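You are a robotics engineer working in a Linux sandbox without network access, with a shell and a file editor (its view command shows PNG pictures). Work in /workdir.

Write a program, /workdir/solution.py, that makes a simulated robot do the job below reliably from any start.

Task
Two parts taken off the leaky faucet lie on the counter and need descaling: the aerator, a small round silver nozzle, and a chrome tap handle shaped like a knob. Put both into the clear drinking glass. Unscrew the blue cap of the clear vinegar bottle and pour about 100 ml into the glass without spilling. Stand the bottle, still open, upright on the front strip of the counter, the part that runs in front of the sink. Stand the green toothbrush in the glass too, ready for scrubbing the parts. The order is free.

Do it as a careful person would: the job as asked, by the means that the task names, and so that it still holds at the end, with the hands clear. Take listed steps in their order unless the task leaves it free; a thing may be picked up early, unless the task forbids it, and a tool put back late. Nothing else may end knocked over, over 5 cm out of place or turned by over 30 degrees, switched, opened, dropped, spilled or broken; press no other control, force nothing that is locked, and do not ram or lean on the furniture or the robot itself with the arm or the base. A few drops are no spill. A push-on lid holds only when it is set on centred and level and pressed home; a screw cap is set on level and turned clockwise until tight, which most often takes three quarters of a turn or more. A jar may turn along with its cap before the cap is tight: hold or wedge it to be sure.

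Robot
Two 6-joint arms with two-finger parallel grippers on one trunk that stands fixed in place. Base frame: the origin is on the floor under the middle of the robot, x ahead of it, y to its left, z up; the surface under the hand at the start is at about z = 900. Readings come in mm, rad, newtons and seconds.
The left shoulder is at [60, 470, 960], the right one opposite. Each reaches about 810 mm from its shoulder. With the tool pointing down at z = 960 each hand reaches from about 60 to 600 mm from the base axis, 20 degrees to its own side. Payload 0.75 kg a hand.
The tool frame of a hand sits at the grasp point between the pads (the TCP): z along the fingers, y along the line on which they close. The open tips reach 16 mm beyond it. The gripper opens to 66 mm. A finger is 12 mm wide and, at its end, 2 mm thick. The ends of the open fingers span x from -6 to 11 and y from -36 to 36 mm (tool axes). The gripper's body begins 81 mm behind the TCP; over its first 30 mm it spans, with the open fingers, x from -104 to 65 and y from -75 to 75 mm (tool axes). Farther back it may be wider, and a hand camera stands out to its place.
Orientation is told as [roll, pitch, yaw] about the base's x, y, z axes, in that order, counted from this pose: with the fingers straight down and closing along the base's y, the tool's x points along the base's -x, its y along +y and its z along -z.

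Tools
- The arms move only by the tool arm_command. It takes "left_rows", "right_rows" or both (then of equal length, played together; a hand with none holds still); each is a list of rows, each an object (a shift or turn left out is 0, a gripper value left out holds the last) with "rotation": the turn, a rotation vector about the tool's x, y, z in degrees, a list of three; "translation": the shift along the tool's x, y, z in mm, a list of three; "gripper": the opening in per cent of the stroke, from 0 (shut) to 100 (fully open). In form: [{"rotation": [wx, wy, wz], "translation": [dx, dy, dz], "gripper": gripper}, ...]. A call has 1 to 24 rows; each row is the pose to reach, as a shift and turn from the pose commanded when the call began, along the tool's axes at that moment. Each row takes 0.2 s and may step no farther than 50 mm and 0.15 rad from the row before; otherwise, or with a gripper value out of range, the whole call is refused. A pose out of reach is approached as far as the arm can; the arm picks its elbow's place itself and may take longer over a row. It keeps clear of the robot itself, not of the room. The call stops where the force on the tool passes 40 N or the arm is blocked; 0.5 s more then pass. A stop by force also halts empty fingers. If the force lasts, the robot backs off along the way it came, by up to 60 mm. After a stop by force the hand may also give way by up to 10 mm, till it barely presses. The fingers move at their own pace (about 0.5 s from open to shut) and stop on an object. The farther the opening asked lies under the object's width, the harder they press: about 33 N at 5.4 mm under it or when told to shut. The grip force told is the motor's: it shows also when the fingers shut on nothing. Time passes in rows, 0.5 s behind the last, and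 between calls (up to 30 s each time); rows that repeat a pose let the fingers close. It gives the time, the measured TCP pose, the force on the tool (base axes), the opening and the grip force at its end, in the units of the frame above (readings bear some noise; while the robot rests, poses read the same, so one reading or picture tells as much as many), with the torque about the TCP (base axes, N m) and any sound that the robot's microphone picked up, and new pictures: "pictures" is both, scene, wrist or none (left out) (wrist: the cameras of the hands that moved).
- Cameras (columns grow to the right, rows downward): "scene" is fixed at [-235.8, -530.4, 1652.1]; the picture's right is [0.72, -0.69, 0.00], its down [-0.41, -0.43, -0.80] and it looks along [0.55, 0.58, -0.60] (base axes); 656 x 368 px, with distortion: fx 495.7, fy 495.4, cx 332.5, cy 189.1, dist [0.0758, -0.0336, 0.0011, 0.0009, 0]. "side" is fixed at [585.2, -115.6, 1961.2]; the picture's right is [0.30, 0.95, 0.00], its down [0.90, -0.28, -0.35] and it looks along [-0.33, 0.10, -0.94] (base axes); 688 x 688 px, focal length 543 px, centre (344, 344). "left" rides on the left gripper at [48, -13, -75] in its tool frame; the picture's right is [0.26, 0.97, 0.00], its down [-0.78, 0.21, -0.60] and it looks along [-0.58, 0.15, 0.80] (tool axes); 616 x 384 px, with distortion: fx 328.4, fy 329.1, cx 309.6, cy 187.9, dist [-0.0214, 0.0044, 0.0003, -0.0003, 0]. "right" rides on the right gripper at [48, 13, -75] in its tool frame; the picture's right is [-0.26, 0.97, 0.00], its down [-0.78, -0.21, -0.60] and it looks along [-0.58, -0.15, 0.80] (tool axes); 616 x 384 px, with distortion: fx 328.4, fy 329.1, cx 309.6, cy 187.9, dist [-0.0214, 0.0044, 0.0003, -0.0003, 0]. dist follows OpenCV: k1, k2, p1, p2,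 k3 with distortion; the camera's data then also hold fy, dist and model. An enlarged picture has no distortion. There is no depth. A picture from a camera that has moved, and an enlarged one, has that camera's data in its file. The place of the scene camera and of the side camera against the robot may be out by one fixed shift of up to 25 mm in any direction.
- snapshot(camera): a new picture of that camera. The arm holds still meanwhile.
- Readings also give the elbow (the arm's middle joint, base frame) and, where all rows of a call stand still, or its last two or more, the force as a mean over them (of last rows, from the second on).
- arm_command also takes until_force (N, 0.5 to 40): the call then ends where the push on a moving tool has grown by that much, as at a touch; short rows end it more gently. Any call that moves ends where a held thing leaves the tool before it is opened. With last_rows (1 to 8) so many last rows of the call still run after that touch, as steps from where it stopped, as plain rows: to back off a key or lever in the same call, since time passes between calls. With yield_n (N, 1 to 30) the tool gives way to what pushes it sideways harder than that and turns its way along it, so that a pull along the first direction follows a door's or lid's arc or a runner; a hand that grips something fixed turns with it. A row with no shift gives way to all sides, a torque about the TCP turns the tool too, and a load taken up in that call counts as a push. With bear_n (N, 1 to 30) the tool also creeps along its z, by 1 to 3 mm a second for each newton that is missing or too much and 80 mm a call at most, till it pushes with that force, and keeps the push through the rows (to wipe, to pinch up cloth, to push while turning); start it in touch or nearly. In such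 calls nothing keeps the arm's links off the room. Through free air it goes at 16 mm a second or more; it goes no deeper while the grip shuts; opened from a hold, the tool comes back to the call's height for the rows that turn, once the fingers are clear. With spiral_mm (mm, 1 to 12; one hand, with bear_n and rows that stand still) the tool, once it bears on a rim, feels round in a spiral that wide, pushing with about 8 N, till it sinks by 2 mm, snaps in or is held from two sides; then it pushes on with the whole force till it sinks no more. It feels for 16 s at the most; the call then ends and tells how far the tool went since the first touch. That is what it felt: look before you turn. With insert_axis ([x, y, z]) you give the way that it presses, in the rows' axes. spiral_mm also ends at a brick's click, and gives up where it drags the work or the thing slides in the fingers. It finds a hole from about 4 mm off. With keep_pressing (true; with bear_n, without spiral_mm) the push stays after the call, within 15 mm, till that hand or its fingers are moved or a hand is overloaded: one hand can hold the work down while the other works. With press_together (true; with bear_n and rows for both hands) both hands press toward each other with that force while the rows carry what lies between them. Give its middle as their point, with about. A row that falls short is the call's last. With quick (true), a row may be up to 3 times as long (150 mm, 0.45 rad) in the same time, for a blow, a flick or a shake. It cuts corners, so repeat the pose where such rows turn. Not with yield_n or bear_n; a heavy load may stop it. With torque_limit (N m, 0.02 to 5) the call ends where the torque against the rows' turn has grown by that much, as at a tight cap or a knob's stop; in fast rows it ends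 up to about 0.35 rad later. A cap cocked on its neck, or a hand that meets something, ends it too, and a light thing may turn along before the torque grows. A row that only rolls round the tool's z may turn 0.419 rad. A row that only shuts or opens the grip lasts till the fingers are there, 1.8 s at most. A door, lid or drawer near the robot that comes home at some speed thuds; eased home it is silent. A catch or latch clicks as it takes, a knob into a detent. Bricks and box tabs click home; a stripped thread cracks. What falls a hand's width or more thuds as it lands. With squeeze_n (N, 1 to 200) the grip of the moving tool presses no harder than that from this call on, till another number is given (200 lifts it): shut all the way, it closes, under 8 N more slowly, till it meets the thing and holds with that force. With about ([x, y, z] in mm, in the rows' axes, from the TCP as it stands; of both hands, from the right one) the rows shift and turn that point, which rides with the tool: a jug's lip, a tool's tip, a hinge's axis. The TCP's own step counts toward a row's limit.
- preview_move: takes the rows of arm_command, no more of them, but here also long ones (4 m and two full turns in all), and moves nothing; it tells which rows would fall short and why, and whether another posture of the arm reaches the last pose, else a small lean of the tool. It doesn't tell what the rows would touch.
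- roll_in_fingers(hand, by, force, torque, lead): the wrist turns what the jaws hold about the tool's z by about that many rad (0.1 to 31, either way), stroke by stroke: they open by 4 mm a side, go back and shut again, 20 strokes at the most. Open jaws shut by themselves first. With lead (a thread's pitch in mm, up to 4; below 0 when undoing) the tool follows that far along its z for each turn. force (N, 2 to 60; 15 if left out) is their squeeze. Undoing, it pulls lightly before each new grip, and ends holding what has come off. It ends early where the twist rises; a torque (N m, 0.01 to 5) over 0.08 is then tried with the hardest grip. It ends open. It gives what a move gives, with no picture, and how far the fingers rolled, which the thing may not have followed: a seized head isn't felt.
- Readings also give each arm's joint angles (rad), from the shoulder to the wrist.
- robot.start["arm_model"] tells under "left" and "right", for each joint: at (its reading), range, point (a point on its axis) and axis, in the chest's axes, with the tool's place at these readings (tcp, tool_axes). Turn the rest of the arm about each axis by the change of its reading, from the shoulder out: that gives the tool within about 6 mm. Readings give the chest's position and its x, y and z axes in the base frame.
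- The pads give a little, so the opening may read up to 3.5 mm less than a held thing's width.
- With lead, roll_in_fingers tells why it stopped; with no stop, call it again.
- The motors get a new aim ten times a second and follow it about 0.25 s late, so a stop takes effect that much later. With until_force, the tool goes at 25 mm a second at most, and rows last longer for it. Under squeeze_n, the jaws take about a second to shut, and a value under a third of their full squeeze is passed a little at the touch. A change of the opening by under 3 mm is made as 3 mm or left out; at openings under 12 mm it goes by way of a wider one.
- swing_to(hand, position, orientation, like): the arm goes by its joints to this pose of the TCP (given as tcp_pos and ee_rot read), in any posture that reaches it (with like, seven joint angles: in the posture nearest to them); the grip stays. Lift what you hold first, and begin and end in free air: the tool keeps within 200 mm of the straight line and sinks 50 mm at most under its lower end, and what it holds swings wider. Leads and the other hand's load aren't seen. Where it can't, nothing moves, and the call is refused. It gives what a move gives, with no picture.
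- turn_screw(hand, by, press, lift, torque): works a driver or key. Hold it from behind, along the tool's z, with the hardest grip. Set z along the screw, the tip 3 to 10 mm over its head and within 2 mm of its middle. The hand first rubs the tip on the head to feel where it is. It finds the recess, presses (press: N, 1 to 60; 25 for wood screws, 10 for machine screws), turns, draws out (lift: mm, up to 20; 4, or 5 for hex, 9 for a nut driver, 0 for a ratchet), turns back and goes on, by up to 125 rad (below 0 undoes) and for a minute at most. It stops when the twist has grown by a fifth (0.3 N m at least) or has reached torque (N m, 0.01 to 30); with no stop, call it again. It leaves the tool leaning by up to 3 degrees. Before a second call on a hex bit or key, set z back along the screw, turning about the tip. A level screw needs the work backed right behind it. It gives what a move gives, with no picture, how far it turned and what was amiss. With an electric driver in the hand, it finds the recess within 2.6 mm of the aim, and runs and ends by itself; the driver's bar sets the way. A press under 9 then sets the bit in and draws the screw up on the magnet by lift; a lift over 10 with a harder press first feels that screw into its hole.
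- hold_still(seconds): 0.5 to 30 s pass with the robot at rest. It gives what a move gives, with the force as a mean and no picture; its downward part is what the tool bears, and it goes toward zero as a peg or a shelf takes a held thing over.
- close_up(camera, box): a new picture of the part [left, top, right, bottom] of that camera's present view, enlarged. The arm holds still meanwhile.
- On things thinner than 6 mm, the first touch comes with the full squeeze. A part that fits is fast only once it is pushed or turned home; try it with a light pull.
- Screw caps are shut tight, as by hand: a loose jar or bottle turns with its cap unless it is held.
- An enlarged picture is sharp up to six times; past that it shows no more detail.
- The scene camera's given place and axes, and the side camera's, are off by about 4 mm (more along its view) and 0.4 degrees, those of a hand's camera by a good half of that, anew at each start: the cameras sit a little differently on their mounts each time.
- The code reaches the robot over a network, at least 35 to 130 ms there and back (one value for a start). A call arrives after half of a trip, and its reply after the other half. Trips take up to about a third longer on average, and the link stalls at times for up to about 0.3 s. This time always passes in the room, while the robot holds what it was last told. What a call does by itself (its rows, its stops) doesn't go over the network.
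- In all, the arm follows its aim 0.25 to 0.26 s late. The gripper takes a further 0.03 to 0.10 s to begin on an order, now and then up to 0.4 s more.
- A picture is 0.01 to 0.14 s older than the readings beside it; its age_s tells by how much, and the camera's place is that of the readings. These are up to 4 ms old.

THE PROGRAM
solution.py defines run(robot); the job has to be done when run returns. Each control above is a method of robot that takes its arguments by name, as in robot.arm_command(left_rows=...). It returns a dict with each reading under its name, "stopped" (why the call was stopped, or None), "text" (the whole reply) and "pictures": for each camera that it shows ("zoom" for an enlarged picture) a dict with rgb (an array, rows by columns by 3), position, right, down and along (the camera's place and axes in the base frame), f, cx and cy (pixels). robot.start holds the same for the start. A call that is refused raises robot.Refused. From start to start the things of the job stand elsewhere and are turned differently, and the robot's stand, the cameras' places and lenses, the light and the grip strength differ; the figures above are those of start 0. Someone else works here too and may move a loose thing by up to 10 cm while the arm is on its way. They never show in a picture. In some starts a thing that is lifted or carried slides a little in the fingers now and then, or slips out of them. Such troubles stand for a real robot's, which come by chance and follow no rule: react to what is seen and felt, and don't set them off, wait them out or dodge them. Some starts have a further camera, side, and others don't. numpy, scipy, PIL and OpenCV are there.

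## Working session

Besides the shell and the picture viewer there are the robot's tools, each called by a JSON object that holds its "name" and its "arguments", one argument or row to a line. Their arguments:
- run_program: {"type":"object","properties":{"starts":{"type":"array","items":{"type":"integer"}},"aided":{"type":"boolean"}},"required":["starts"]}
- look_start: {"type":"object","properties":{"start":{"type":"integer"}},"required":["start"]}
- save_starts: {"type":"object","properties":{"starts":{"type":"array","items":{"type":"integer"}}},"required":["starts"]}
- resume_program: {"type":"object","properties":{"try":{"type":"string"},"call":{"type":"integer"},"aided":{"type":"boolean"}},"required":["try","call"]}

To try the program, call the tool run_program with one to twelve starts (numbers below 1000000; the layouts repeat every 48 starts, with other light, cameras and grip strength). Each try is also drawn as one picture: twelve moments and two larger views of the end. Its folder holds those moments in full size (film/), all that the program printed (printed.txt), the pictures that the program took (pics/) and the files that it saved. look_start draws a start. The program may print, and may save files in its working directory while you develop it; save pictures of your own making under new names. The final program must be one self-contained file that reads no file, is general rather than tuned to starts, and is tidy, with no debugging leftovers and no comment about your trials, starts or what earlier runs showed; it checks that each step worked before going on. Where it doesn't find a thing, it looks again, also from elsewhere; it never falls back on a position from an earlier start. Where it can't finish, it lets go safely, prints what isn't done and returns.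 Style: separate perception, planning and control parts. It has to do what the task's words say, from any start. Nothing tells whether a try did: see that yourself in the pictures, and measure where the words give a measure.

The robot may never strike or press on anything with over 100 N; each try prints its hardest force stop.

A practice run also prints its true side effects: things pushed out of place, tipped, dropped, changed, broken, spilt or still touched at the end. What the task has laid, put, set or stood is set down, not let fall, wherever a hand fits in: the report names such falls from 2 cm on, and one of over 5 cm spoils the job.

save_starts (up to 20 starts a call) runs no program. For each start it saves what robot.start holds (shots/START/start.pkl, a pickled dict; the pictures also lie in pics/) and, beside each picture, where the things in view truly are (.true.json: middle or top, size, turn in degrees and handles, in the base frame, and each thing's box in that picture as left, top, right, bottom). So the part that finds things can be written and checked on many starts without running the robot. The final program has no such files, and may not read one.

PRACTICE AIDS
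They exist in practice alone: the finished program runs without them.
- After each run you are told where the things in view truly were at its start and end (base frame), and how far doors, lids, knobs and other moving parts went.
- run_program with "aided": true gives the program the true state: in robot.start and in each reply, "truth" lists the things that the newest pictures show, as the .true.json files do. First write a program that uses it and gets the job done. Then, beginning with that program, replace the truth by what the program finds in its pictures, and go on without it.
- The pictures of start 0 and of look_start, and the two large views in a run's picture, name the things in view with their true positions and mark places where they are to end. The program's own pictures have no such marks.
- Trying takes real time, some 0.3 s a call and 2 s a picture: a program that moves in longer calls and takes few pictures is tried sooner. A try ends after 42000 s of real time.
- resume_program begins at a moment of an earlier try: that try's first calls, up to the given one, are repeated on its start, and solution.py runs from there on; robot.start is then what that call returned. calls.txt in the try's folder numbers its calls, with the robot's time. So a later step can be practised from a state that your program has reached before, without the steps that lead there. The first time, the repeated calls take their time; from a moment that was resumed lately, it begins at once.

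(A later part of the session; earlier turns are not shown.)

```bash
cd /workdir; cat src/d_plan.py
```

```text
# ======================================================================================
# Planning
# ======================================================================================

Held = namedtuple("Held", "kind pose")      # the thing's pose in the tool's frame
Option = namedtuple("Option", "merit pose")
NO_OPTION = Option(-np.inf, None)

MARGIN = 28.0
PARK = deg([-20, -20, 60, 35, 95, 145])
POLE = lathe(np.array([(830, 40.0), (1700, 40.0)]))
PALM = np.array([(0, y, -103, 28) for y in (-50, -17, 17, 50)] + [(-40, 0, -105, 25), (-80, 0, -105, 25), (45, 15, -90, 25),
                (45, -15, -90, 25), (0, 0, -140, 38), (0, 0, -170, 38), (0, 0, -200, 38)], float)
FINGER = np.array([4.0, 16, 30, 46, 64])    # depths behind the fingertip
GAPE = {"bottle": OPEN, "cap": 50.0, "aerator": 46.0, "knob": 56.0, "toothbrush": 34.0}
WIDTH = {"bottle": (48, 66), "cap": (26, 35), "aerator": (19, 28), "knob": (27, 41), "toothbrush": (2, 17)}
# Where the tool stops on its way to a grasp, in the grasp's frame; it looks at the first two.
APPROACH = {"bottle": [(-66, 0, -95), (-66, 0, -60), (-66, 0, 0)], "aerator": [(12, 0, -85), (0, 0, -35)],
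            "knob": [(12, 0, -85), (0, 0, -35)], "toothbrush": [(105, 0, -100), (93, 0, -55), (0, 0, -30)]}
LIFT = {"bottle": 35.0, "cap": 45.0, "aerator": 45.0, "knob": 45.0, "toothbrush": 45.0}
# Tilt of the bottle in degrees, and how far its lip is then short of the glass's middle and over the rim.
POUR = np.array([(0, 76, 235), (30, 38, 135), (45, 12, 92), (60, 6, 52), (70, 6, 31), (80, 6, 22), (90, 6, 17)], float)
POUR_TILTS = deg([0, 20, 40, 60, 80, 100])


def raised(pose, height):
    return shift(UP * height) @ pose


def facing(pose):
    """The azimuth toward which a tool with level fingers leans."""
    return azimuth(pose[..., :3, 1]) - np.pi / 2


def pad_height(lean):
    """How high the pads' middle stands when the fingertips just clear the counter."""
    return 1.5 + 4 * np.cos(lean) + 5 * abs(np.sin(lean))


def approach(kind, grasp):
    return grasp[..., None, :, :] @ shift(APPROACH[kind] + [(0, 0, 0)])


def departure(kind, pose):
    """The tool's way from a thing that it has set down."""
    if kind == "bottle":
        return approach(kind, pose)[..., ::-1, :, :]
    return pose[..., None, :, :] @ shift([(0, 0, 0), (0, 0, -55)])


def insertion(held, pose):
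    """The tool's way into the glass, from where its load is well over the rim."""
    lowest = carry(pose @ held.pose, SHAPES[held.kind])[..., 2].min(-1)
    return np.stack([raised(pose, RIM + 42 - lowest[..., None]), pose], -3)


def pouring(glass, held, toward, side, tilt):
    """Tool pose(s) that tilt the bottle over the glass; side +1 pours to the tool's right."""
    back, height = (np.interp(np.degrees(tilt), POUR[:, 0], POUR[:, i])[..., None] for i in (1, 2))
    lip = carry(held.pose, UP[None] * MOUTH)[0] - [0, side * NECK_RADIUS, 0]
    spot = place(glass) + UP * (RIM - COUNTER + height) + heading(toward + side * np.pi / 2) * back
    return shift(spot) @ attitude(toward, np.pi / 2, side * tilt) @ shift(-lip)


def bottle_keeps(tilt):
    """The most ml that stay in the bottle at this tilt."""
    height, across = grid(np.arange(3.5, MOUTH), np.arange(-31.75, 32, 0.5))
    radius = np.where(height > 187, NECK_RADIUS, np.interp(height, *BOTTLE.T) - 1.5)
    under_lip = (height - MOUTH) * np.cos(tilt) + (across + NECK_RADIUS) * np.sin(tilt) < 0
    return np.sqrt(np.maximum(radius ** 2 - across ** 2, 0))[under_lip].sum() / 1000


def wall_gap(points):
    """How near the points (in the glass's frame) come to its wall."""
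    middle = np.interp(points[..., 2], *GLASS.T) - GLASS_WALL / 2
    return np.hypot(norm(points[..., :2]) - middle, np.maximum(points[..., 2] - GLASS[-1, 0], 0)).min(-1) - GLASS_WALL / 2


def finger_edges(opening):
    depth, side, face, edge = grid(np.arange(0, 66, 4.0), [-1, 1], [0, 1], [-1, 1])
    return np.c_[3 + edge * (5.5 + 0.2 * depth), side * (opening / 2 + face * (2 + 0.35 * depth)), 16 - depth]


def spheres(chain, q, opening, held=None):
    """Middles and radii of balls that cover the arm; the first ones are the fingers and what they hold."""
    depth, side = grid(FINGER, [-1, 1])
    balls = np.c_[np.full_like(depth, 3), side * (opening / 2 + 1 + 0.175 * depth), 16 - depth, 6 + 0.2 * depth]
    if held:
        points = SHAPES[held.kind]
        balls = np.vstack([np.pad(carry(held.pose, points[::len(points) // 70 * 2 + 1]), ((0, 0), (0, 1))), balls])
    balls = np.vstack([balls, PALM])
    shoulder, elbow, wrist, tool = chain.frames(q)
    share = np.linspace(0.2, 1, 5)[:, None]
    links = [place(a)[..., None, :] * share + place(b)[..., None, :] * (1 - share) for a, b in ((elbow, shoulder), (elbow, wrist))]
    return np.concatenate([carry(tool, balls[:, :3]), *links], -2), np.r_[balls[:, 3], np.full(10, 38.0)]


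class Room:
    """The room that one arm has, with its fingers set and its load in hand."""

    def __init__(self, scene, arm, opening, held=None, but=(), other=None):
        self.chain, self.opening, self.held = arm.chain, opening, held
        self.tree = cKDTree(np.vstack([POLE, scene.clutter, *scene.points(but)]))
        self.other = other

    def gaps(self, middles, radii):
        gaps = np.minimum(self.tree.query(middles, distance_upper_bound=120)[0], 120) - radii
        if self.other:
            for balls in self.other[0]:
                gaps = np.minimum(gaps, (cdist(middles.reshape(-1, 3), balls) - self.other[1]).min(1).reshape(gaps.shape) - radii)
        return gaps

    def clearance(self, q, landing=False):
        """The arm's least distance from anything; when landing, fingers and load may touch the counter."""
        middles, radii = spheres(self.chain, q, self.opening, self.held)
        heights = middles[..., 2] - radii - COUNTER
        return np.minimum(self.gaps(middles, radii).min(-1), heights[..., -len(PALM) - 10 if landing else 0:].min(-1))

    def rate(self, ways, least=8.0):
        """Merit of each way (ways x poses): its clearance, less for awkward postures; -inf if it cannot be gone."""
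        q = self.chain.solve(np.concatenate([ways[:, :1]] + [
            shift((place(ways[:, i + 1]) - place(ways[:, i])) * -share)[:, None] @ ways[:, i + 1, None]
            for i in range(ways.shape[1] - 1) for share in (0.5, 0)], 1))
        merit = np.full(len(ways), -np.inf)
        fit = ~np.isnan(q).any((1, 2)) & (abs(np.diff(q, axis=1)).max((1, 2), initial=0) < 0.8)
        if fit.any():
            q = q[fit]
            wrist = place(self.chain.frames(q)[2]) - self.chain.shoulder
            clearance = self.clearance(q, landing=True).min(1)
            awkward = np.maximum(norm(wrist) - 570, 0) / 4 + np.maximum(170 - norm(wrist[..., :2]), 0) / 4 \
                + np.maximum(0.35 - abs(q[..., 4]), 0) * 20 + abs(q[..., 3]) * 4 + np.maximum(abs(q[..., 5]) - 2.6, 0) * 20
            merit[fit] = np.where(clearance > least, np.minimum(clearance, MARGIN) - awkward.max(1), -np.inf)
        return merit


def best(merits, poses):
    index = np.argmax(merits) if len(merits) else None
    return NO_OPTION if index is None or np.isinf(merits[index]) else Option(merits[index], poses[index])


class Planner:
    """Chooses hands, grasps, places and paths."""

    def __init__(self, scene, arms):
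        self.scene, self.arms = scene, arms

    def other(self, arm):
        return self.arms[arm is self.arms[0]]

    def room(self, arm, but=(), sweep=()):
        """The arm's room as things stand now, with the other arm where it is and in the postures of its sweep."""
        other = self.other(arm)
        return Room(self.scene, arm, arm.width, arm.held, but, spheres(other.chain, np.array([other.goal, *sweep]), other.width, other.held))

    def route(self, arm, goal):
        """Joint waypoints to the goal, with clear straight lines between them."""
        if np.isnan(goal).any():
            raise NoPath(f"a pose is out of the {arm.hand} arm's reach")
        room, chain, ends = self.room(arm), arm.chain, np.array([arm.goal, goal])
        allowed, end_balls = room.clearance(ends) - 3, spheres(chain, ends, OPEN)[0]
        nodes = [arm.goal, goal, *self.detours(arm, arm.goal), *self.detours(arm, goal)]
        balls = spheres(chain, np.array(nodes), OPEN)[0]
        length = norm(balls[:, None] - balls).max(-1) + 60 * abs(np.array(nodes)[:, None] - nodes).max(-1) + 80

        @lru_cache(maxsize=None)
        def free(i, j):
            path = np.linspace(nodes[i], nodes[j], int(length[i, j] / 25))
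            away = norm(spheres(chain, path, OPEN)[0][:, None] - end_balls).max(-1)
            if arm.held and arm.held.kind == "bottle":
                wrist, tool = chain.frames(path)[2:]
                if (tool @ arm.held.pose)[:, 2, 2].min() < 0.85 or norm((place(wrist) - chain.shoulder)[:, :2]).min() < 110:
                    return False
            return (room.clearance(path) > np.minimum(MARGIN, (allowed + 0.12 * away).min(1))).all()

        stops = range(2, len(nodes))
        ways = [(0, *via, 1) for count in (0, 1, 2) for via in itertools.permutations(stops, count)]
        for way in sorted(ways, key=lambda way: length[way[:-1], way[1:]].sum()):
            if free(*way[-2:]) and all(map(free, way[:-1], way[1:])):
                return [nodes[i] for i in way[1:]]
        raise NoPath(f"the {arm.hand} arm has no clear path")

    @staticmethod
    def detours(arm, q):
        """Postures above and behind q, and drawn-in ones at the same azimuth."""
        tool = arm.chain.tool(q)
        up, back = grid([0, 60, 130, 220, 320], [0, 70, 160, 280])
        moved = arm.chain.solve(shift(UP * up[1:, None] - heading(arm.chain.toward(place(tool))) * back[1:, None]) @ tool)
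        drawn = [[q[0], *deg(shape), q[5]] for shape in ((-20, 60, 0, 100), (-20, 45, 0, 60), (-30, 80, 0, 0))]
        return [*moved[abs(moved - q).max(1) < 1.7], *np.array(drawn)]

    def grasps(self, arm, kind, thing):
        """Tool poses that take the thing, what each then holds, and their merits."""
        plane, toward, pad, bank = arm.chain.toward(place(thing)), azimuth(thing[:3, 0]), PAD, 0.0
        if kind == "bottle":
            skew, lean = grid(deg(np.arange(-48, 49, 8)), [np.pi / 2])
            way = toward = plane + skew
            cost, spot, pad = 10 * abs(skew), UP * 120, (0, 0, -14)
        elif kind == "toothbrush":
            skew, lean, bank, along = grid(deg([-12, 0, 12]), deg(np.arange(-40, 41, 10)), deg([-12, 0, 12]), [64.0, 72, 84])
            way = toward = toward + skew
            cost = 40 * abs(skew) + 8 * abs(lean) + 40 * abs(bank) + abs(along - 72) / 3
            spot = along[:, None] * thing[:3, 0] + UP * (pad_height(lean) + 8 * abs(bank))[:, None]
        else:
            skew, lean = grid(deg(np.arange(-150, 151, 15)), deg(np.arange(0, 61, 10)))
            way, cost = plane + skew, 2 * abs(skew) + 8 * lean
            if kind == "knob":
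                across = abs(np.sin(way - toward))
                cost, spot = cost + np.where(across > 0.6, np.inf, 6 * across), UP * 38
            else:
                toward, spot = way, UP * pad_height(lean)[:, None]
        poses = shift(place(thing) + spot) @ attitude(way, lean) @ spin(0, bank) @ shift(-np.array(pad))
        helds = inv(poses) @ shift(place(thing)) @ spin(2, toward)
        if kind == "toothbrush":
            helds[:, 1, 3] = -4 * helds[:, 1, 2]
        ways = np.concatenate([approach(kind, poses), raised(poses, LIFT[kind])[:, None]], 1)
        return poses, helds, Room(self.scene, arm, GAPE[kind], but=[kind]).rate(ways) - cost

    def pick(self, arms, kind, thing, sequel, most=60):
        """The grasp that does best together with its sequel; the option's pose is (arm, tool pose, held)."""
        options = [(merit, arm, pose, Held(kind, held)) for arm in arms
                   for pose, held, merit in zip(*self.grasps(arm, kind, thing)) if merit > -np.inf]
        chosen, tried = NO_OPTION, set()
        for merit, arm, pose, held in sorted(options, key=lambda option: -option[0]):
            key = (arm, *np.round(held.pose[:3, :3].ravel() * 4), *np.round(held.pose[:3, 2] * 20), round(norm(place(held.pose)) / 9))
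            if merit + MARGIN <= chosen.merit or key in tried or sum(old[0] is arm for old in tried) >= most:
                continue
            tried.add(key)
            chosen = max(chosen, Option(merit + sequel(arm, held).merit, (arm, pose, held)), key=lambda option: option.merit)
        return chosen

    def grasp(self, kind, use):
        """The arm, pose and hold to take the thing with: such that it can then be used, or else be passed on."""
        free, thing = [arm for arm in self.arms if not arm.held], self.scene.things[kind]
        choice = self.pick(free, kind, thing, use).pose
        choice = choice or self.pick(free, kind, thing, lambda arm, held: self.relay(arm, held, use)).pose
        if not choice:
            raise Setback(f"no hand can take the {kind}")
        return choice

    def spots(self, arm, held, low, high):
        """Tool poses that set the held thing down in that part of the counter, where it then is, and their merits."""
        skews = deg(np.arange(-135, 181, 45) if held.kind == "toothbrush" else [-24, 0, 24])
        x, y, skew = grid(np.arange(low[0], high[0] + 1, 25.0), np.arange(low[1], high[1] + 1, 30.0), skews)
        upright = standing(np.c_[x, y, 0 * x])
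        yaw = arm.chain.toward(place(upright)) + skew - facing(inv(held.pose))
        things = upright @ spin(2, yaw) @ shift(-SHAPES[held.kind].mean(0) * [1, 1, 0])
        poses = things @ inv(held.pose)
        loaded = Room(self.scene, arm, WIDTH[held.kind][1], held, [held.kind])
        merits = loaded.rate(np.stack([raised(poses, LIFT[held.kind]), poses], 1), least=18)
        merits += Room(self.scene, arm, GAPE[held.kind], but=[held.kind]).rate(departure(held.kind, poses)) - MARGIN
        return poses, things, merits - 3 * abs(skew) / skews.max()

    def relay(self, arm, held, use):
        """Where to set the thing down so that it can be taken anew, and then used."""
        edge = self.scene.edge
        poses, things, merits = self.spots(arm, held, (edge + 45, -270), (edge + 220, 330))
        merits = merits - np.maximum(edge + 15 - carry(things, SHAPES[held.kind])[..., 0].min(1), 0)
        for taker in sorted(self.arms, key=lambda worker: norm(place(self.scene.things["glass"]) - worker.chain.shoulder)):
            handy = merits - np.maximum(norm(place(things) - taker.chain.shoulder) - 480, 0) / 8
            options = (Option(merits[i] + self.pick([taker], held.kind, things[i], use, most=8).merit - 2 * MARGIN, poses[i])
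                       for i in np.argsort(-handy)[:16] if merits[i] > -np.inf)
            shortlist = list(itertools.islice((option for option in options if option.merit > -np.inf), 4))
            if shortlist:
                return max(shortlist, key=lambda option: option.merit)
        return NO_OPTION

    def rest(self, arm, held):
        """Where to leave the thing: out of the arms' way, and the bottle in front of the sink."""
        scene, lanes = self.scene, []
        poses, things, merits = self.spots(arm, held, (scene.edge + 60, scene.sink - 570), (scene.edge + 215, scene.sink + 570))
        for kind in scene.things.keys() - {held.kind, "cap"}:
            for point in carry(scene.things[kind], np.outer([-35, 20, 75] if kind == "toothbrush" else [0], [1, 0, 0])):
                ways = sorted((worker.chain.shoulder - point for worker in self.arms), key=norm)
                lanes += [point + np.arange(0, 340, 20)[:, None] * unit(way) for way in (ways if kind == "glass" else ways[:1])]
        aside = cKDTree(np.vstack(lanes)[:, :2]).query(place(things)[:, :2])[0]
        astray = np.maximum(abs(place(things)[:, 1] - scene.sink) - 240, 0) * (held.kind == "bottle")
        return best(merits + np.minimum(aside, 190) / 3 - np.maximum(90 - aside, 0) - astray / 4 - 25 * (astray > 0), poses)

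    def station(self, arm, held):
        """A pose that holds the bottle out to the other hand, leaning toward it."""
        other = self.other(arm)
        x, y, z = grid([190.0, 220, 250], other.side * np.array([85, 115, 145]), [1045.0, 1070])
        points = np.c_[x, y, z]
        lean = other.chain.toward(points)
        poses = shift(points) @ spin(2, lean) @ spin(1, deg(-15)) @ spin(2, -lean) @ attitude(arm.chain.toward(points), np.pi / 2)
        poses = poses @ shift((0, 0, 14))
        merits = Room(self.scene, arm, OPEN, held, ["bottle"]).rate(poses[:, None])
        merits += Room(self.scene, other, OPEN, but=["bottle"]).rate(np.stack([
            self.cap_grasp(other, poses @ held.pose) @ shift(-UP * back) for back in (55, 0)], 1))
        return best(merits - norm(points - [220, other.side * 115, 1045]) / 10, poses)

    @staticmethod
    def cap_grasp(arm, bottle):
        top = bottle @ shift(UP * (CAP_TOP + 2))
        local = (heading(arm.chain.toward(place(top)))[..., None, :] @ bottle[..., :3, :3])[..., 0, :]
        return top @ attitude(azimuth(local), 0.0)

    def pour(self, arm, held):
        """The direction of the tool and the side to pour to, as the option's pose."""
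        glass = self.scene.things["glass"]
        choices, ways, costs = [], [], []
        for side, skew in itertools.product((1, -1), deg(np.arange(-45, 46, 15))):
            toward = arm.chain.toward(place(glass))
            for _ in range(3):
                toward = arm.chain.toward(place(pouring(glass, held, toward, side, deg(85)))) + skew
            choices.append((toward, side))
            ways.append(pouring(glass, held, toward, side, POUR_TILTS))
            costs.append(6 * abs(skew) + 4 * (side != arm.side))
        return best(Room(self.scene, arm, OPEN, held, ["bottle", "glass"]).rate(np.array(ways)) - costs, choices)

    def drop(self, arm, held):
        """The pose that has the held part as deep in the glass as the opened fingers allow, and the knob upright."""
        glass, shape = self.scene.things["glass"], carry(held.pose, SHAPES[held.kind])
        lean, ahead, depth = grid(deg(np.arange(0, 75, 5)), np.arange(-12.0, 13, 3), np.arange(6.0, 62, 4))
        poses = shift(np.c_[ahead, 0 * ahead, GLASS[-1, 0] - depth]) @ attitude(0.0, lean) @ shift(-(shape.max(0) + shape.min(0)) / 2)
        tilt = np.arccos(np.clip((poses @ held.pose)[:, 2, 2], -1, 1)) * (held.kind == "knob")
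        poses, lean, depth, tilt, ahead = (a[tilt < deg(11)] for a in (poses, lean, depth, tilt, ahead))
        gap = wall_gap(carry(poses, np.vstack([shape, finger_edges(WIDTH[held.kind][1])])))
        merits = np.where(gap > 2, np.minimum(gap, 5) * 3 + depth / 3 - 25 * tilt - abs(ahead) / 6 - 25, -np.inf)
        chosen = [np.where(lean == value, merits, -np.inf).argmax() for value in np.unique(lean[merits > -np.inf])]
        index, skew = grid(np.array(chosen, int), deg(np.arange(-45, 46, 15)))
        poses = standing(place(glass), arm.chain.toward(place(glass)) + skew) @ poses[index]
        room = Room(self.scene, arm, WIDTH[held.kind][1], held, [held.kind, "glass"])
        return best(room.rate(insertion(held, poses)) + np.minimum(merits[index], 0) - 2 * abs(skew), poses)

    def stand(self, arm, held):
        """The pose that has the toothbrush upright, with its tail on the middle of the glass's floor."""
        tip = carry(held.pose, TAIL)[0]
        spot = place(self.scene.things["glass"]) + UP * (GLASS_FLOOR - COUNTER)
        skew, tilt = grid(deg(np.arange(-60, 61, 10)), deg([-6, 0, 6]))
        upright = np.arctan2(-held.pose[0, 0], -held.pose[2, 0])
        poses = shift(spot) @ attitude(arm.chain.toward(spot) + skew, upright + tilt) @ shift(-tip)
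        ways = insertion(held, poses)
        merits = Room(self.scene, arm, GAPE[held.kind], held, [held.kind, "glass"]).rate(ways)
        merits += Room(self.scene, arm, GAPE[held.kind], but=[held.kind]).rate(departure(held.kind, poses), least=5) - MARGIN
        return best(merits - 60 * abs(tilt) - 3 * abs(skew), poses)

    def viewpoint(self, arm, height, sweep):
        """Joints that give the arm's camera a clear, slanting view of the glass at that height, all through the other's sweep."""
        target, rise, distance = place(self.scene.things["glass"]) + UP * height, deg(30), 230
        turned, tipped, factor, roll, off = grid(deg(np.arange(-60, 61, 15)), deg([-4, 0, 8]), [1, 1.25, 1.55, 1.9, 2.3],
                                                 deg([-150, -70, 0, 70, 150]), deg([36, 50]))
        sight = shift(target) @ attitude(arm.chain.toward(target) + turned, np.pi / 2 - rise - tipped, roll)
        eyes = sight @ shift(-UP * distance * factor[:, None])
        poses = eyes @ spin(1, off) @ shift(-place(arm.camera.lens.mount))
        line = target - sight[:, None, :3, 2] * np.linspace(70, distance * factor, 8).T[..., None]
        unhidden = self.room(arm, ["glass"], sweep).gaps(line, 0).min(1)
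        merits = self.room(arm, sweep=sweep).rate(poses[:, None], least=20) + np.minimum(unhidden, 55) - 25 * abs(tipped) \
            - 8 * factor - abs(roll) - 4 * off - 6 * abs(turned)
        option = best(merits, poses)
        if option.pose is None:
            raise NoPath(f"the {arm.hand} camera has no view of the glass")
        return arm.chain.solve(option.pose)
```

```bash
cd /workdir; cat src/e_arm.py
```

```text
# ======================================================================================
# Control
# ======================================================================================

class Arm:
    """One arm with its gripper and camera. The aim leads the soft joints by their sag and friction."""

    def __init__(self, robot, hand):
        self.robot, self.hand = robot, hand
        self.chain = Chain(robot.start["arm_model"][hand], np.array(robot.start["chest position"]))
        self.side = np.sign(self.chain.shoulder[1])
        self.read(robot.start)
        self.aim = self.goal = self.q
        self.held = None
        self.camera = Camera(self.chain, robot.start["pictures"][hand], self.q)

    def read(self, reply):
        self.q = np.array(reply[self.hand + "_joint angles"])[JOINTS]
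        self.width = reply[self.hand + "_grip_width"]
        self.clock = reply["clock"]

    @property
    def pose(self):
        return self.chain.tool(self.q)

    @property
    def miss(self):
        """Where the TCP is, seen from where it was sent."""
        return place(self.pose) - place(self.chain.tool(self.goal))

    def holds(self, kind):
        return bool(self.held) and self.held.kind == kind

    def give(self, q):
        """Sag and friction band of the joints at q."""
        shoulder, elbow, wrist, tool = self.chain.frames(q)
        pivots = np.array([place(frame) for frame in (shoulder, shoulder, elbow, wrist, wrist, wrist)])
        axes = np.array([UP, shoulder[:3, 1], elbow[:3, 1], wrist[:3, 2], wrist[:3, 1], tool[:3, 2]])
        masses = [((pivots[1] + pivots[2]) / 2, [0, 0.8, 0, 0, 0, 0]), ((pivots[2] + pivots[4]) / 2, [0, 0.8, 0.8, 0, 0, 0]),
                  ((pivots[4] + place(tool)) / 2, [0, 0.9, 0.9, 0.9, 0.9, 0]), (place(tool), 0.38 * self.holds("bottle"))]
        torque = self.chain.signs * sum((np.cross(centre - pivots, -9.81e-3 * UP) * axes).sum(1) * mass for centre, mass in masses)
        sag = np.array([0, 0.114, 0, 0, 0, 0]) + torque * [0, 0.169, 0.11, 0.455, 0.255, 0]
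        friction = np.array([0.22, 0.527, 0, 0.25, 0.27, 0.25]) + abs(torque) * [0, 0.088, 0.11, 0, 0, 0]
        return deg(sag), deg(np.maximum(friction, 0.05))

    def lead(self, path):
        """The aims that make the joints follow the path."""
        q, aims = self.q, []
        sag, friction = self.give(q)
        play = np.clip((self.aim - q + sag) / friction, -1, 1)
        for following in path:
            play = np.clip(play + (following - q) / deg(0.1), -1, 1)
            sag, friction = self.give(following)
            aims.append(following - sag + friction * play)
            q = following
        return aims

    def send(self, aims, opening=None):
        steps, last = [], self.aim
        for aim in aims:
            step = inv(self.chain.as_read(last)) @ self.chain.as_read(aim)
            count = int(max(norm(place(step)) / 44, norm(rotvec(step)) / 0.14)) + 1
            steps += list(np.linspace(last, aim, count + 1)[1:])
            last = aim
        for first in range(0, len(steps), 24):
            batch = np.array(steps[first:first + 24])
            rows = [{"translation": place(pose).tolist(), "rotation": np.degrees(rotvec(pose)).tolist()}
                    for pose in inv(self.chain.as_read(self.aim)) @ self.chain.as_read(batch)]
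            if opening is not None:
                rows = [dict(row, gripper=float(np.clip(100 * opening / OPEN, 0, 100))) for row in rows]
            try:
                reply = self.robot.arm_command(**{self.hand + "_rows": rows})
            except self.robot.Refused as refusal:
                self.goal = self.q
                raise Setback(f"the {self.hand} arm refused: {refusal}") from refusal
            self.finish(reply, batch[-1])

    def finish(self, reply, aim):
        self.read(reply)
        self.aim = aim
        if reply["stopped"]:
            self.aim = self.goal = self.q
            raise Setback(f"the {self.hand} arm stopped: {reply['stopped']}")

    def follow(self, path, opening=None):
        """Run through the joint path, one row for each of its points."""
        if np.isnan(path).any():
            raise Setback(f"a pose is out of the {self.hand} arm's reach")
        self.goal = path[-1]
        self.send(self.lead(path), opening)

    def swing(self, q):
        """Go to q by the joints, which also works where the wrist passes through straight; in halves if refused."""
        aim = self.lead([q])[0]
        pose = self.chain.as_read(aim)
        with warnings.catch_warnings():
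            warnings.simplefilter("ignore")
            angles = Rotation.from_matrix((pose @ spin(1, np.pi))[:3, :3]).as_euler("xyz")
        try:
            reply = self.robot.swing_to(hand=self.hand, position=place(pose).tolist(), orientation=angles.tolist(),
                                        like=np.insert(aim, 2, 0).tolist())
        except self.robot.Refused:
            if abs(q - self.goal).max() < 0.2:
                return self.follow(np.linspace(self.goal, q, 5)[1:])
            self.swing((self.goal + q) / 2)
            return self.swing(q)
        self.goal = q
        self.finish(reply, aim)
        self.wait(0.8)

    def glide(self, pose, step=15.0):
        """Move the tool on a straight line to the pose."""
        self.follow(self.chain.solve(between(self.chain.tool(self.goal), pose, step)))

    def screw(self, pose, roll):
        """Glide to the pose rolled about its z by that angle, the long way round if need be."""
        start = self.chain.tool(self.goal)
        first = azimuth((inv(pose) @ start)[:3, 0])
        shares = np.linspace(0, 1, int(abs(roll - first) / 0.13) + 2)[1:]
        self.follow(self.chain.solve(shift(place(start - pose) * (1 - shares[:, None])) @ pose @ spin(2, first + shares * (roll - first))))

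    def trim(self, tolerance=1.0):
        """Work off what the joints are still short of their goal."""
        for _ in range(3):
            short = self.goal - self.q
            if norm(self.miss) < tolerance and abs(short).max() < deg(0.4):
                return
            sag, friction = self.give(self.goal)
            lead = self.aim - self.q + sag
            lead = np.where(np.sign(short) * lead > 0.8 * friction, lead, 0.8 * np.sign(short) * friction)
            self.send([np.where(abs(short) > deg([0.07, 0.07, 0.07, 0.2, 0.15, 0.2]), self.goal - sag + lead, self.aim)] * 2)

    def sink(self, most, step=3.0):
        """Lower the tool till it stays behind its goal, as on touching; tells whether it did within `most` mm."""
        for _ in range(int(np.ceil(most / step))):
            self.glide(raised(self.chain.tool(self.goal), -step))
            if self.miss[2] > 4:
                return True
        return False

    def land(self, pose):
        """Come down on the counter at the pose, and ease off again."""
        self.glide(raised(pose, 20 if self.held else 7), 8)
        self.trim()
        if self.miss[2] > 5:
            raise Setback(f"something is under the {self.hand} hand")
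        if not self.sink(45):
            raise Setback(f"the {self.hand} hand did not meet the counter")
        self.glide(raised(self.chain.tool(self.goal), self.miss[2]))

    def grip(self, opening):
        self.send([self.aim] * 2, opening)

    def release(self, opening):
        self.held = None
        self.grip(opening)
        self.wait(0.5)

    def has_hold(self):
        low, high = WIDTH[self.held.kind]
        return low < self.width < high

    def check_hold(self):
        if not self.has_hold():
            raise Setback(f"the {self.hand} hand has no hold on the {self.held.kind}")

    def wait(self, seconds):
        self.read(self.robot.hold_still(seconds=seconds))

    def look(self):
        return View(self.camera, self.robot.snapshot(camera=self.hand)["pictures"][self.hand], self.q)

    def zoom(self, point, half):
        """An enlarged picture of what lies within `half` mm of the point."""
        lens, local = self.camera.lens, carry(inv(self.camera.pose(self.q)), point[None])[0]
        middle, reach = lens.pixels(local), half * lens.focal[0] * norm(local) / local[2] ** 2
        box = np.clip([middle - reach, middle + reach], 0, lens.size)
        if local[2] < 30 or (box[1] - box[0]).min() < 20:
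            return self.look()
        return View(self.camera, self.robot.close_up(camera=self.hand, box=box.ravel().tolist())["pictures"]["zoom"], self.q)
```

```bash
cd /workdir; cat src/f_job.py
```

```text
# ======================================================================================
# The job
# ======================================================================================

READY = deg([0, -20, 60, 0, 100, 0])
SURVEY = deg([(45, -20, 70, -40, 90, -120), (85, 10, 60, -60, 80, -150), (55, -10, 50, -10, 50, -160), (55, -5, 40, 30, 75, 120),
              (55, -25, 55, -5, 80, 150), (30, -20, 95, 25, 45, 130), (5, 10, 45, 50, 75, 155), (0, -25, 45, 30, 100, 135)])
ASIDES = deg([(0, 0, 0, 0, 0, 0), (-8, 0, 0, 0, 0, 0), (0, 8, -8, 0, 6, 0)])
OVER_PARTS = 76.0   # mm over the glass's floor
FLOW = 13.0     # ml for each step of the pour
LOOK_SIZE = {"bottle": 45, "glass": 62, "aerator": 36, "knob": 42, "toothbrush": 62}


def need(option, what):
    if option.pose is None:
        raise Setback(f"there is no room to {what}")
    return option.pose


class Pour:
    """One hand tilts the bottle over the glass while the other one's camera watches the level rise."""

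    def __init__(self, scene, arm, watcher, toward, side):
        self.scene, self.arm, self.watcher, self.toward, self.side = scene, arm, watcher, toward, side
        self.tilt = 0.0

    def pose(self, tilt):
        return pouring(self.scene.things["glass"], self.arm.held, self.toward, self.side, tilt)

    def tip(self, tilt, step):
        tilts = np.linspace(self.tilt, tilt, int(np.ceil(abs(tilt - self.tilt) / step - 0.01)) + 1)[1:]
        self.tilt = tilt
        self.arm.follow(self.arm.chain.solve(self.pose(tilts)))

    def look(self):
        """The ml that the glass shows."""
        glass = self.scene.things["glass"]
        poured, distinct = liquid_in(self.watcher.zoom(place(glass) + UP * 62, 72), glass)
        return poured * (distinct > 0.018)

    def dose(self):
        """Pour the dose, in one go if all goes well, and top it up if the calm level is short."""
        self.tip(deg(62), deg(3))
        poured = self.look()
        for _ in range(4):
            if poured > DOSE - 10:
                break
            self.bout(DOSE - poured)
            reached = self.tilt
            self.tip(reached - deg(4), deg(2))
            self.tip(reached - deg(9), deg(1.25))
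            self.arm.wait(3)
            poured = self.look()
            if poured <= DOSE - 10:
                self.tip(reached - deg(4), deg(1.5))
        print(f"The glass holds about {poured:.0f} ml.")

    def bout(self, lacking):
        """Tilt on, at a steady flow once it runs, till the level is about to reach the dose."""
        onset = None
        while self.tilt < deg(98):
            yields = (bottle_keeps(self.tilt) - bottle_keeps(self.tilt + deg(2))) / deg(2)
            self.tip(self.tilt + min(FLOW / yields * (1.4 if onset is None else 1), deg(1.6)), deg(2))
            poured = self.look()
            if onset is None and poured > DOSE - lacking + 3:
                onset = self.tilt
            if onset is not None:
                if poured > DOSE - min(13, lacking / 2) or bottle_keeps(onset) - bottle_keeps(self.tilt) > 1.5 * lacking + 10:
                    return

    def right(self):
        """Tilt back gently, and let the lip drip off over the glass on the way."""
        if self.arm.holds("bottle"):
            if self.tilt > deg(56):
                self.tip(deg(56), deg(1.5))
                self.arm.wait(1.5)
            self.tip(0.0, deg(3))


class Job:
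    """The steps of the job. Each raises Setback where it fails, and can then be begun anew."""

    def __init__(self, robot):
        self.arms = [Arm(robot, hand) for hand in ("left", "right")]
        self.scene = Scene()
        self.planner = Planner(self.scene, self.arms)
        self.asides = itertools.cycle(ASIDES)

    # Getting about

    def go(self, arm, q):
        if abs(arm.goal - q).max() > 1e-3:
            for via in self.planner.route(arm, q):
                if arm.holds("bottle"):
                    count = int(max(abs(via - arm.goal).max() / 0.07, norm(place(arm.chain.tool(via) - arm.pose)) / 20)) + 2
                    arm.follow(np.linspace(arm.goal, via, count)[1:])
                else:
                    arm.swing(via)

    def reach(self, arm, pose):
        self.go(arm, arm.chain.solve(pose))

    def park(self, arm):
        if not arm.held:
            self.go(arm, PARK)

    # Finding things

    def survey(self):
        """Look the counter over from high above, calibrate the arms and find everything."""
        views, aside = [], next(self.asides)
        for arm in self.arms:
            arm.swing(READY)
        for arm in self.arms:
            for q in (*SURVEY + aside, PARK):
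                arm.swing(q)
                views.append(arm.look())
        self.scene.learn([arm.camera for arm in self.arms], views)
        for kind in THINGS:
            with suppress(Setback):
                self.locate(kind)

    def look_over(self):
        """Pictures of the whole counter from the hands that are free, from other places each time."""
        views, aside = [], next(self.asides)
        for arm in self.arms:
            if not arm.held:
                self.park(self.planner.other(arm))
                for q in (*SURVEY + aside, PARK):
                    with suppress(NoPath):
                        if self.planner.room(arm).clearance(q) > 2 * MARGIN:
                            self.go(arm, q)
                            views.append(arm.look())
        return views

    def search(self, kind):
        """Find a thing that is not where it was."""
        views = []
        for _ in range(2):
            views += self.look_over()
            if self.scene.find(kind, views):
                return
        raise Setback(f"the {kind} is nowhere to be seen")

    def locate(self, kind):
        if kind not in self.scene.things:
            self.search(kind)

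    def sight(self, arm, kind):
        """Take a close look at the thing; gives how it has moved from where it was believed, or None if it is gone."""
        before = self.scene.things[kind]
        arm.trim()
        if self.scene.refine(kind, arm.zoom(self.scene.landmark(kind), LOOK_SIZE[kind])):
            return self.scene.things[kind] @ inv(before)
        return None

    # Picking and placing

    def home_in(self, arm, kind, way):
        """Go along the way but for its last pose, correcting it by looks at the thing; gives the way, or None if it moved."""
        self.reach(arm, way[0])
        for index in range(len(way) - 1):
            if index:
                arm.glide(way[index], 12)
            if index < 2:
                moved = self.sight(arm, kind)
                if moved is None or norm(place(moved @ way[-1] - way[-1])) > 12:
                    arm.glide(way[0])
                    if moved is None:
                        self.search(kind)
                    return None
                way = moved @ way
        return way

    def take(self, kind, use):
        """Pick the thing up, unless it turns out to have moved."""
        self.locate(kind)
        arm, grasp, held = self.planner.grasp(kind, use)
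        self.park(self.planner.other(arm))
        arm.grip(GAPE[kind])
        way = self.home_in(arm, kind, approach(kind, grasp))
        if way is None:
            return
        arm.trim()
        if kind in ("aerator", "toothbrush"):
            arm.land(way[-1])
            arm.glide(raised(arm.chain.tool(arm.goal), 1.5))
        else:
            arm.glide(way[-1], 6)
        arm.grip(0)
        arm.held = held
        arm.check_hold()
        del self.scene.things[kind]
        arm.glide(raised(way[-1], LIFT[kind]), 8)
        arm.check_hold()

    def put(self, arm, pose):
        kind = arm.held.kind
        self.reach(arm, raised(pose, LIFT[kind]))
        arm.check_hold()
        arm.land(pose)
        pose = shift(place(arm.pose) - place(pose)) @ pose
        thing = pose @ arm.held.pose
        self.scene.things[kind] = standing(place(thing), azimuth(thing[:3, 0]))
        arm.release(GAPE[kind])
        for stage in departure(kind, pose)[1:]:
            arm.glide(stage, 8)
        if kind == "bottle" and self.sight(arm, kind) is None:
            self.search(kind)

    def fetch(self, kind, use):
        """The arm that holds the thing such that it can use it; the thing is passed on over the counter if need be."""
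        self.locate("glass")
        for _ in range(7):
            arm = next((arm for arm in self.arms if arm.holds(kind)), None)
            if arm is None:
                self.take(kind, use)
            elif use(arm, arm.held).pose is None:
                self.put(arm, need(self.planner.relay(arm, arm.held, use), f"pass the {kind} on"))
            else:
                return arm
        raise Setback(f"the {kind} could not be taken")

    def watch(self, arm, way, height):
        """Take the arm to the start of its way and the other hand's camera to the glass; tells whether the glass is there."""
        watcher, glass = self.planner.other(arm), self.scene.things["glass"]
        self.park(watcher)
        watcher.grip(OPEN)
        self.reach(arm, way[0])
        self.go(watcher, self.planner.viewpoint(watcher, height, arm.chain.solve(way)))
        moved = self.sight(watcher, "glass")
        if moved is None:
            self.search("glass")
        return moved is not None and norm(place(moved @ glass - glass)) < 12

    def bring(self, kind, use, height):
        """Hold the thing over the glass, with the other hand watching; gives the arm and its way into the glass."""
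        for _ in range(4):
            arm = self.fetch(kind, use)
            glass, way = self.scene.things["glass"], insertion(arm.held, use(arm, arm.held).pose)
            if self.watch(arm, np.array([way[0], *between(*way, 45)]), height):
                arm.check_hold()
                return arm, self.scene.things["glass"] @ inv(glass) @ way
        raise Setback("the glass does not stay in its place")

    # The steps

    def uncap(self):
        holder = self.fetch("bottle", self.planner.pour)
        turner = self.planner.other(holder)
        self.park(turner)
        self.reach(holder, need(self.planner.station(holder, holder.held), "open the bottle"))
        holder.trim()
        turner.grip(GAPE["cap"])
        self.reach(turner, self.planner.cap_grasp(turner, holder.pose @ holder.held.pose) @ shift(-UP * 55))
        for back in (25, 0):
            turner.trim()
            self.sight_held(holder, turner, BLUE_TOP)
            grasp = self.planner.cap_grasp(turner, holder.pose @ holder.held.pose)
            turner.glide(grasp @ shift(-UP * 25), 10)
        for stroke in range(4):
            turner.screw(grasp @ shift(-UP * (25 if stroke == 0 else 0)), 2.4)
            turner.glide(grasp @ spin(2, 2.4), 6)
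            turner.trim()
            turner.grip(0)
            turner.held = Held("cap", shift(UP * 18) @ spin(1, np.pi))
            turner.check_hold()
            turner.screw(grasp @ shift(-UP * 2.5), -2.6)
            if self.comes_off(holder, turner):
                self.scene.capped = False
                turner.glide(turner.chain.tool(turner.goal) @ shift(-UP * 35), 8)
                turner.check_hold()
                return
            turner.glide(grasp @ shift(-UP * 2.5) @ spin(2, -2.6), 5)
            turner.release(GAPE["cap"])
        raise Setback("the cap does not come off")

    @staticmethod
    def comes_off(holder, turner):
        """Pull lightly at the cap, and tell whether it leaves the bottle."""
        holder.wait(0.5)
        before = norm(place(turner.pose - holder.pose))
        turner.glide(turner.chain.tool(turner.goal) @ shift(-UP * 14), 4)
        holder.wait(0.5)
        return norm(place(turner.pose - holder.pose)) - before > 8

    @staticmethod
    def sight_held(holder, watcher, blue):
        """Correct where the bottle's top is in the holder's hand, by the other hand's camera."""
        bottle = holder.pose @ holder.held.pose
        points = carry(bottle, blue)
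        moved, share = fit_blue(watcher.zoom(points.mean(0), 45), points)
        if share < 0.35:
            raise Setback("the bottle's top is not to be seen")
        holder.held = Held("bottle", inv(holder.pose) @ shift(moved) @ bottle)

    def leave(self, kind):
        """Set the thing down for good, if a hand holds it."""
        for arm in self.arms:
            if arm.holds(kind):
                self.park(self.planner.other(arm))
                self.put(arm, need(self.planner.rest(arm, arm.held), f"set the {kind} down"))

    def line_up(self):
        """Bring the open bottle over the glass, with the other hand's camera watching both."""
        for _ in range(4):
            arm = self.fetch("bottle", self.planner.pour)
            pour = Pour(self.scene, arm, self.planner.other(arm), *self.planner.pour(arm, arm.held).pose)
            if self.watch(arm, pour.pose(POUR_TILTS), 105):
                return pour
        raise Setback("the glass does not stay in its place")

    def pour(self):
        if self.scene.capped:
            raise Setback("the bottle is still shut")
        pour = self.line_up()
        try:
            pour.tip(deg(56), deg(3))
            self.sight_held(pour.arm, pour.watcher, BLUE_COLLAR)
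            moved = self.sight(pour.watcher, "glass")
            if moved is None:
                raise Setback("the glass is gone from under the bottle")
            pour.dose()
        finally:
            pour.right()

    def drop(self, kind):
        """Reach into the glass with the part, as deep as the fingers go, and let go of it."""
        arm, (above, inside) = self.bring(kind, self.planner.drop, 105)
        watcher, glass = self.planner.other(arm), self.scene.things["glass"]
        arm.glide(above)
        arm.trim()
        before = watcher.zoom(place(glass) + UP * 50, 70)
        arm.glide(inside, 6)
        arm.check_hold()
        if norm(arm.miss) > 8:
            raise Setback(f"the {kind} does not go into the glass")
        arm.release(arm.width + 9)
        arm.glide(above, 8)
        arm.wait(2)
        view = watcher.zoom(place(glass) + UP * 50, 70)
        if area_in(view, changes(view, before), glass, 50) < 25:
            raise Setback(f"the {kind} is not to be seen in the glass")

    def offer_brush(self):
        """Hold the toothbrush upright over the glass, and see how it sits in the hand; gives the arm."""
        for _ in range(4):
            arm = self.bring("toothbrush", self.planner.stand, 135)[0]
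            arm.trim()
            before = carry(arm.held.pose, TAIL)
            view = self.planner.other(arm).zoom(place(arm.pose @ arm.held.pose), 85)
            held, fit = fit_brush(view, arm.pose, arm.held.pose)
            if fit < 0.4:
                raise Setback("the toothbrush is not to be seen in the hand")
            arm.held = Held("toothbrush", held)
            if norm(carry(held, TAIL) - before) < 15:
                return arm
        raise Setback("the toothbrush cannot be lined up with the glass")

    @staticmethod
    def probe(arm, pose):
        """Lower the toothbrush toward the pose till it meets something; gives how far its tail is then over the glass's floor."""
        arm.glide(raised(pose, OVER_PARTS), 6)
        arm.trim()
        arm.sink(OVER_PARTS + 16, 4)
        return carry(arm.pose @ arm.held.pose, TAIL)[0, 2] - GLASS_FLOOR

    def stand_brush(self):
        """Feel along the glass's wall for a gap beside the parts, and let go of the toothbrush there."""
        arm = self.offer_brush()
        watcher, glass = self.planner.other(arm), self.scene.things["glass"]
        tail = carry(arm.pose @ arm.held.pose, TAIL)[0]
        middle = shift(place(glass) + UP * (GLASS_FLOOR - COUNTER) - tail) @ arm.pose
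        arm.glide(raised(middle, 115), 8)
        arm.trim()
        arm.glide(raised(middle, OVER_PARTS), 6)
        gaps = []
        for angle in deg([0, 180, 90, 270, 45, 225, 135, 315]):
            pose = shift(heading(facing(middle) + angle) * (24.5 - 2.5 * abs(np.sin(angle)))) @ middle
            gaps.append((self.probe(arm, pose), pose))
            if gaps[-1][0] < 17:
                break
            arm.glide(raised(pose, OVER_PARTS), 6)
        else:
            if self.probe(arm, min(gaps, key=lambda gap: gap[0])[1]) > 32:
                raise Setback("the toothbrush finds no gap beside the parts")
        arm.glide(raised(arm.chain.tool(arm.goal), arm.miss[2]))
        arm.release(arm.width + 12)
        arm.release(GAPE["toothbrush"])
        arm.glide(departure("toothbrush", arm.chain.tool(arm.goal))[1], 5)
        arm.wait(2)
        view = watcher.zoom(place(glass) + UP * 75, 90)
        if area_in(view, view.tint(1) > 0.1, glass, 110) < 80:
            raise Setback("the toothbrush is not to be seen in the glass")

    # Setbacks

    def recover(self):
        """Open hands that have no proper hold, and draw the arms back from whatever they are near."""
        for arm in self.arms:
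            with suppress(Setback):
                arm.wait(1)
                if arm.held and (not arm.has_hold() or arm.holds("cap") and self.scene.capped):
                    arm.release(max(arm.width + 9, WIDTH[arm.held.kind][1]))
                for _ in range(6):
                    if self.planner.room(arm).clearance(arm.goal) > MARGIN:
                        break
                    pose = arm.chain.tool(arm.goal)
                    arm.glide(raised(pose, 25) if arm.held else pose @ shift(-UP * 25), 8)

    def attempt(self, step, *things):
        """Do the step, beginning it anew after a setback; tells whether it got done."""
        for _ in range(4):
            try:
                step(*things)
                return True
            except Setback as setback:
                print(f"Setback: {setback}.")
                self.recover()
        return False

    def clear_hands(self):
        for arm in self.arms:
            if arm.held:
                self.attempt(self.leave, arm.held.kind)

    def withdraw(self):
        for arm in self.arms:
            self.park(arm)


def run(robot):
    job, undone = Job(robot), []
    if not job.attempt(job.survey):
        print("Nothing is done: the things on the counter were not found.")
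        return
    for task, *step in (("unscrewing the cap", job.uncap), ("setting the cap down", job.leave, "cap"),
                        ("pouring the vinegar", job.pour), ("standing the bottle in front of the sink", job.leave, "bottle"),
                        ("putting the aerator into the glass", job.drop, "aerator"),
                        ("putting the tap handle into the glass", job.drop, "knob"),
                        ("standing the toothbrush in the glass", job.stand_brush)):
        if not job.attempt(*step):
            undone.append(task)
            job.clear_hands()
    job.attempt(job.withdraw)
    print("Not done: " + "; ".join(undone) + "." if undone else "The job is done.")
```

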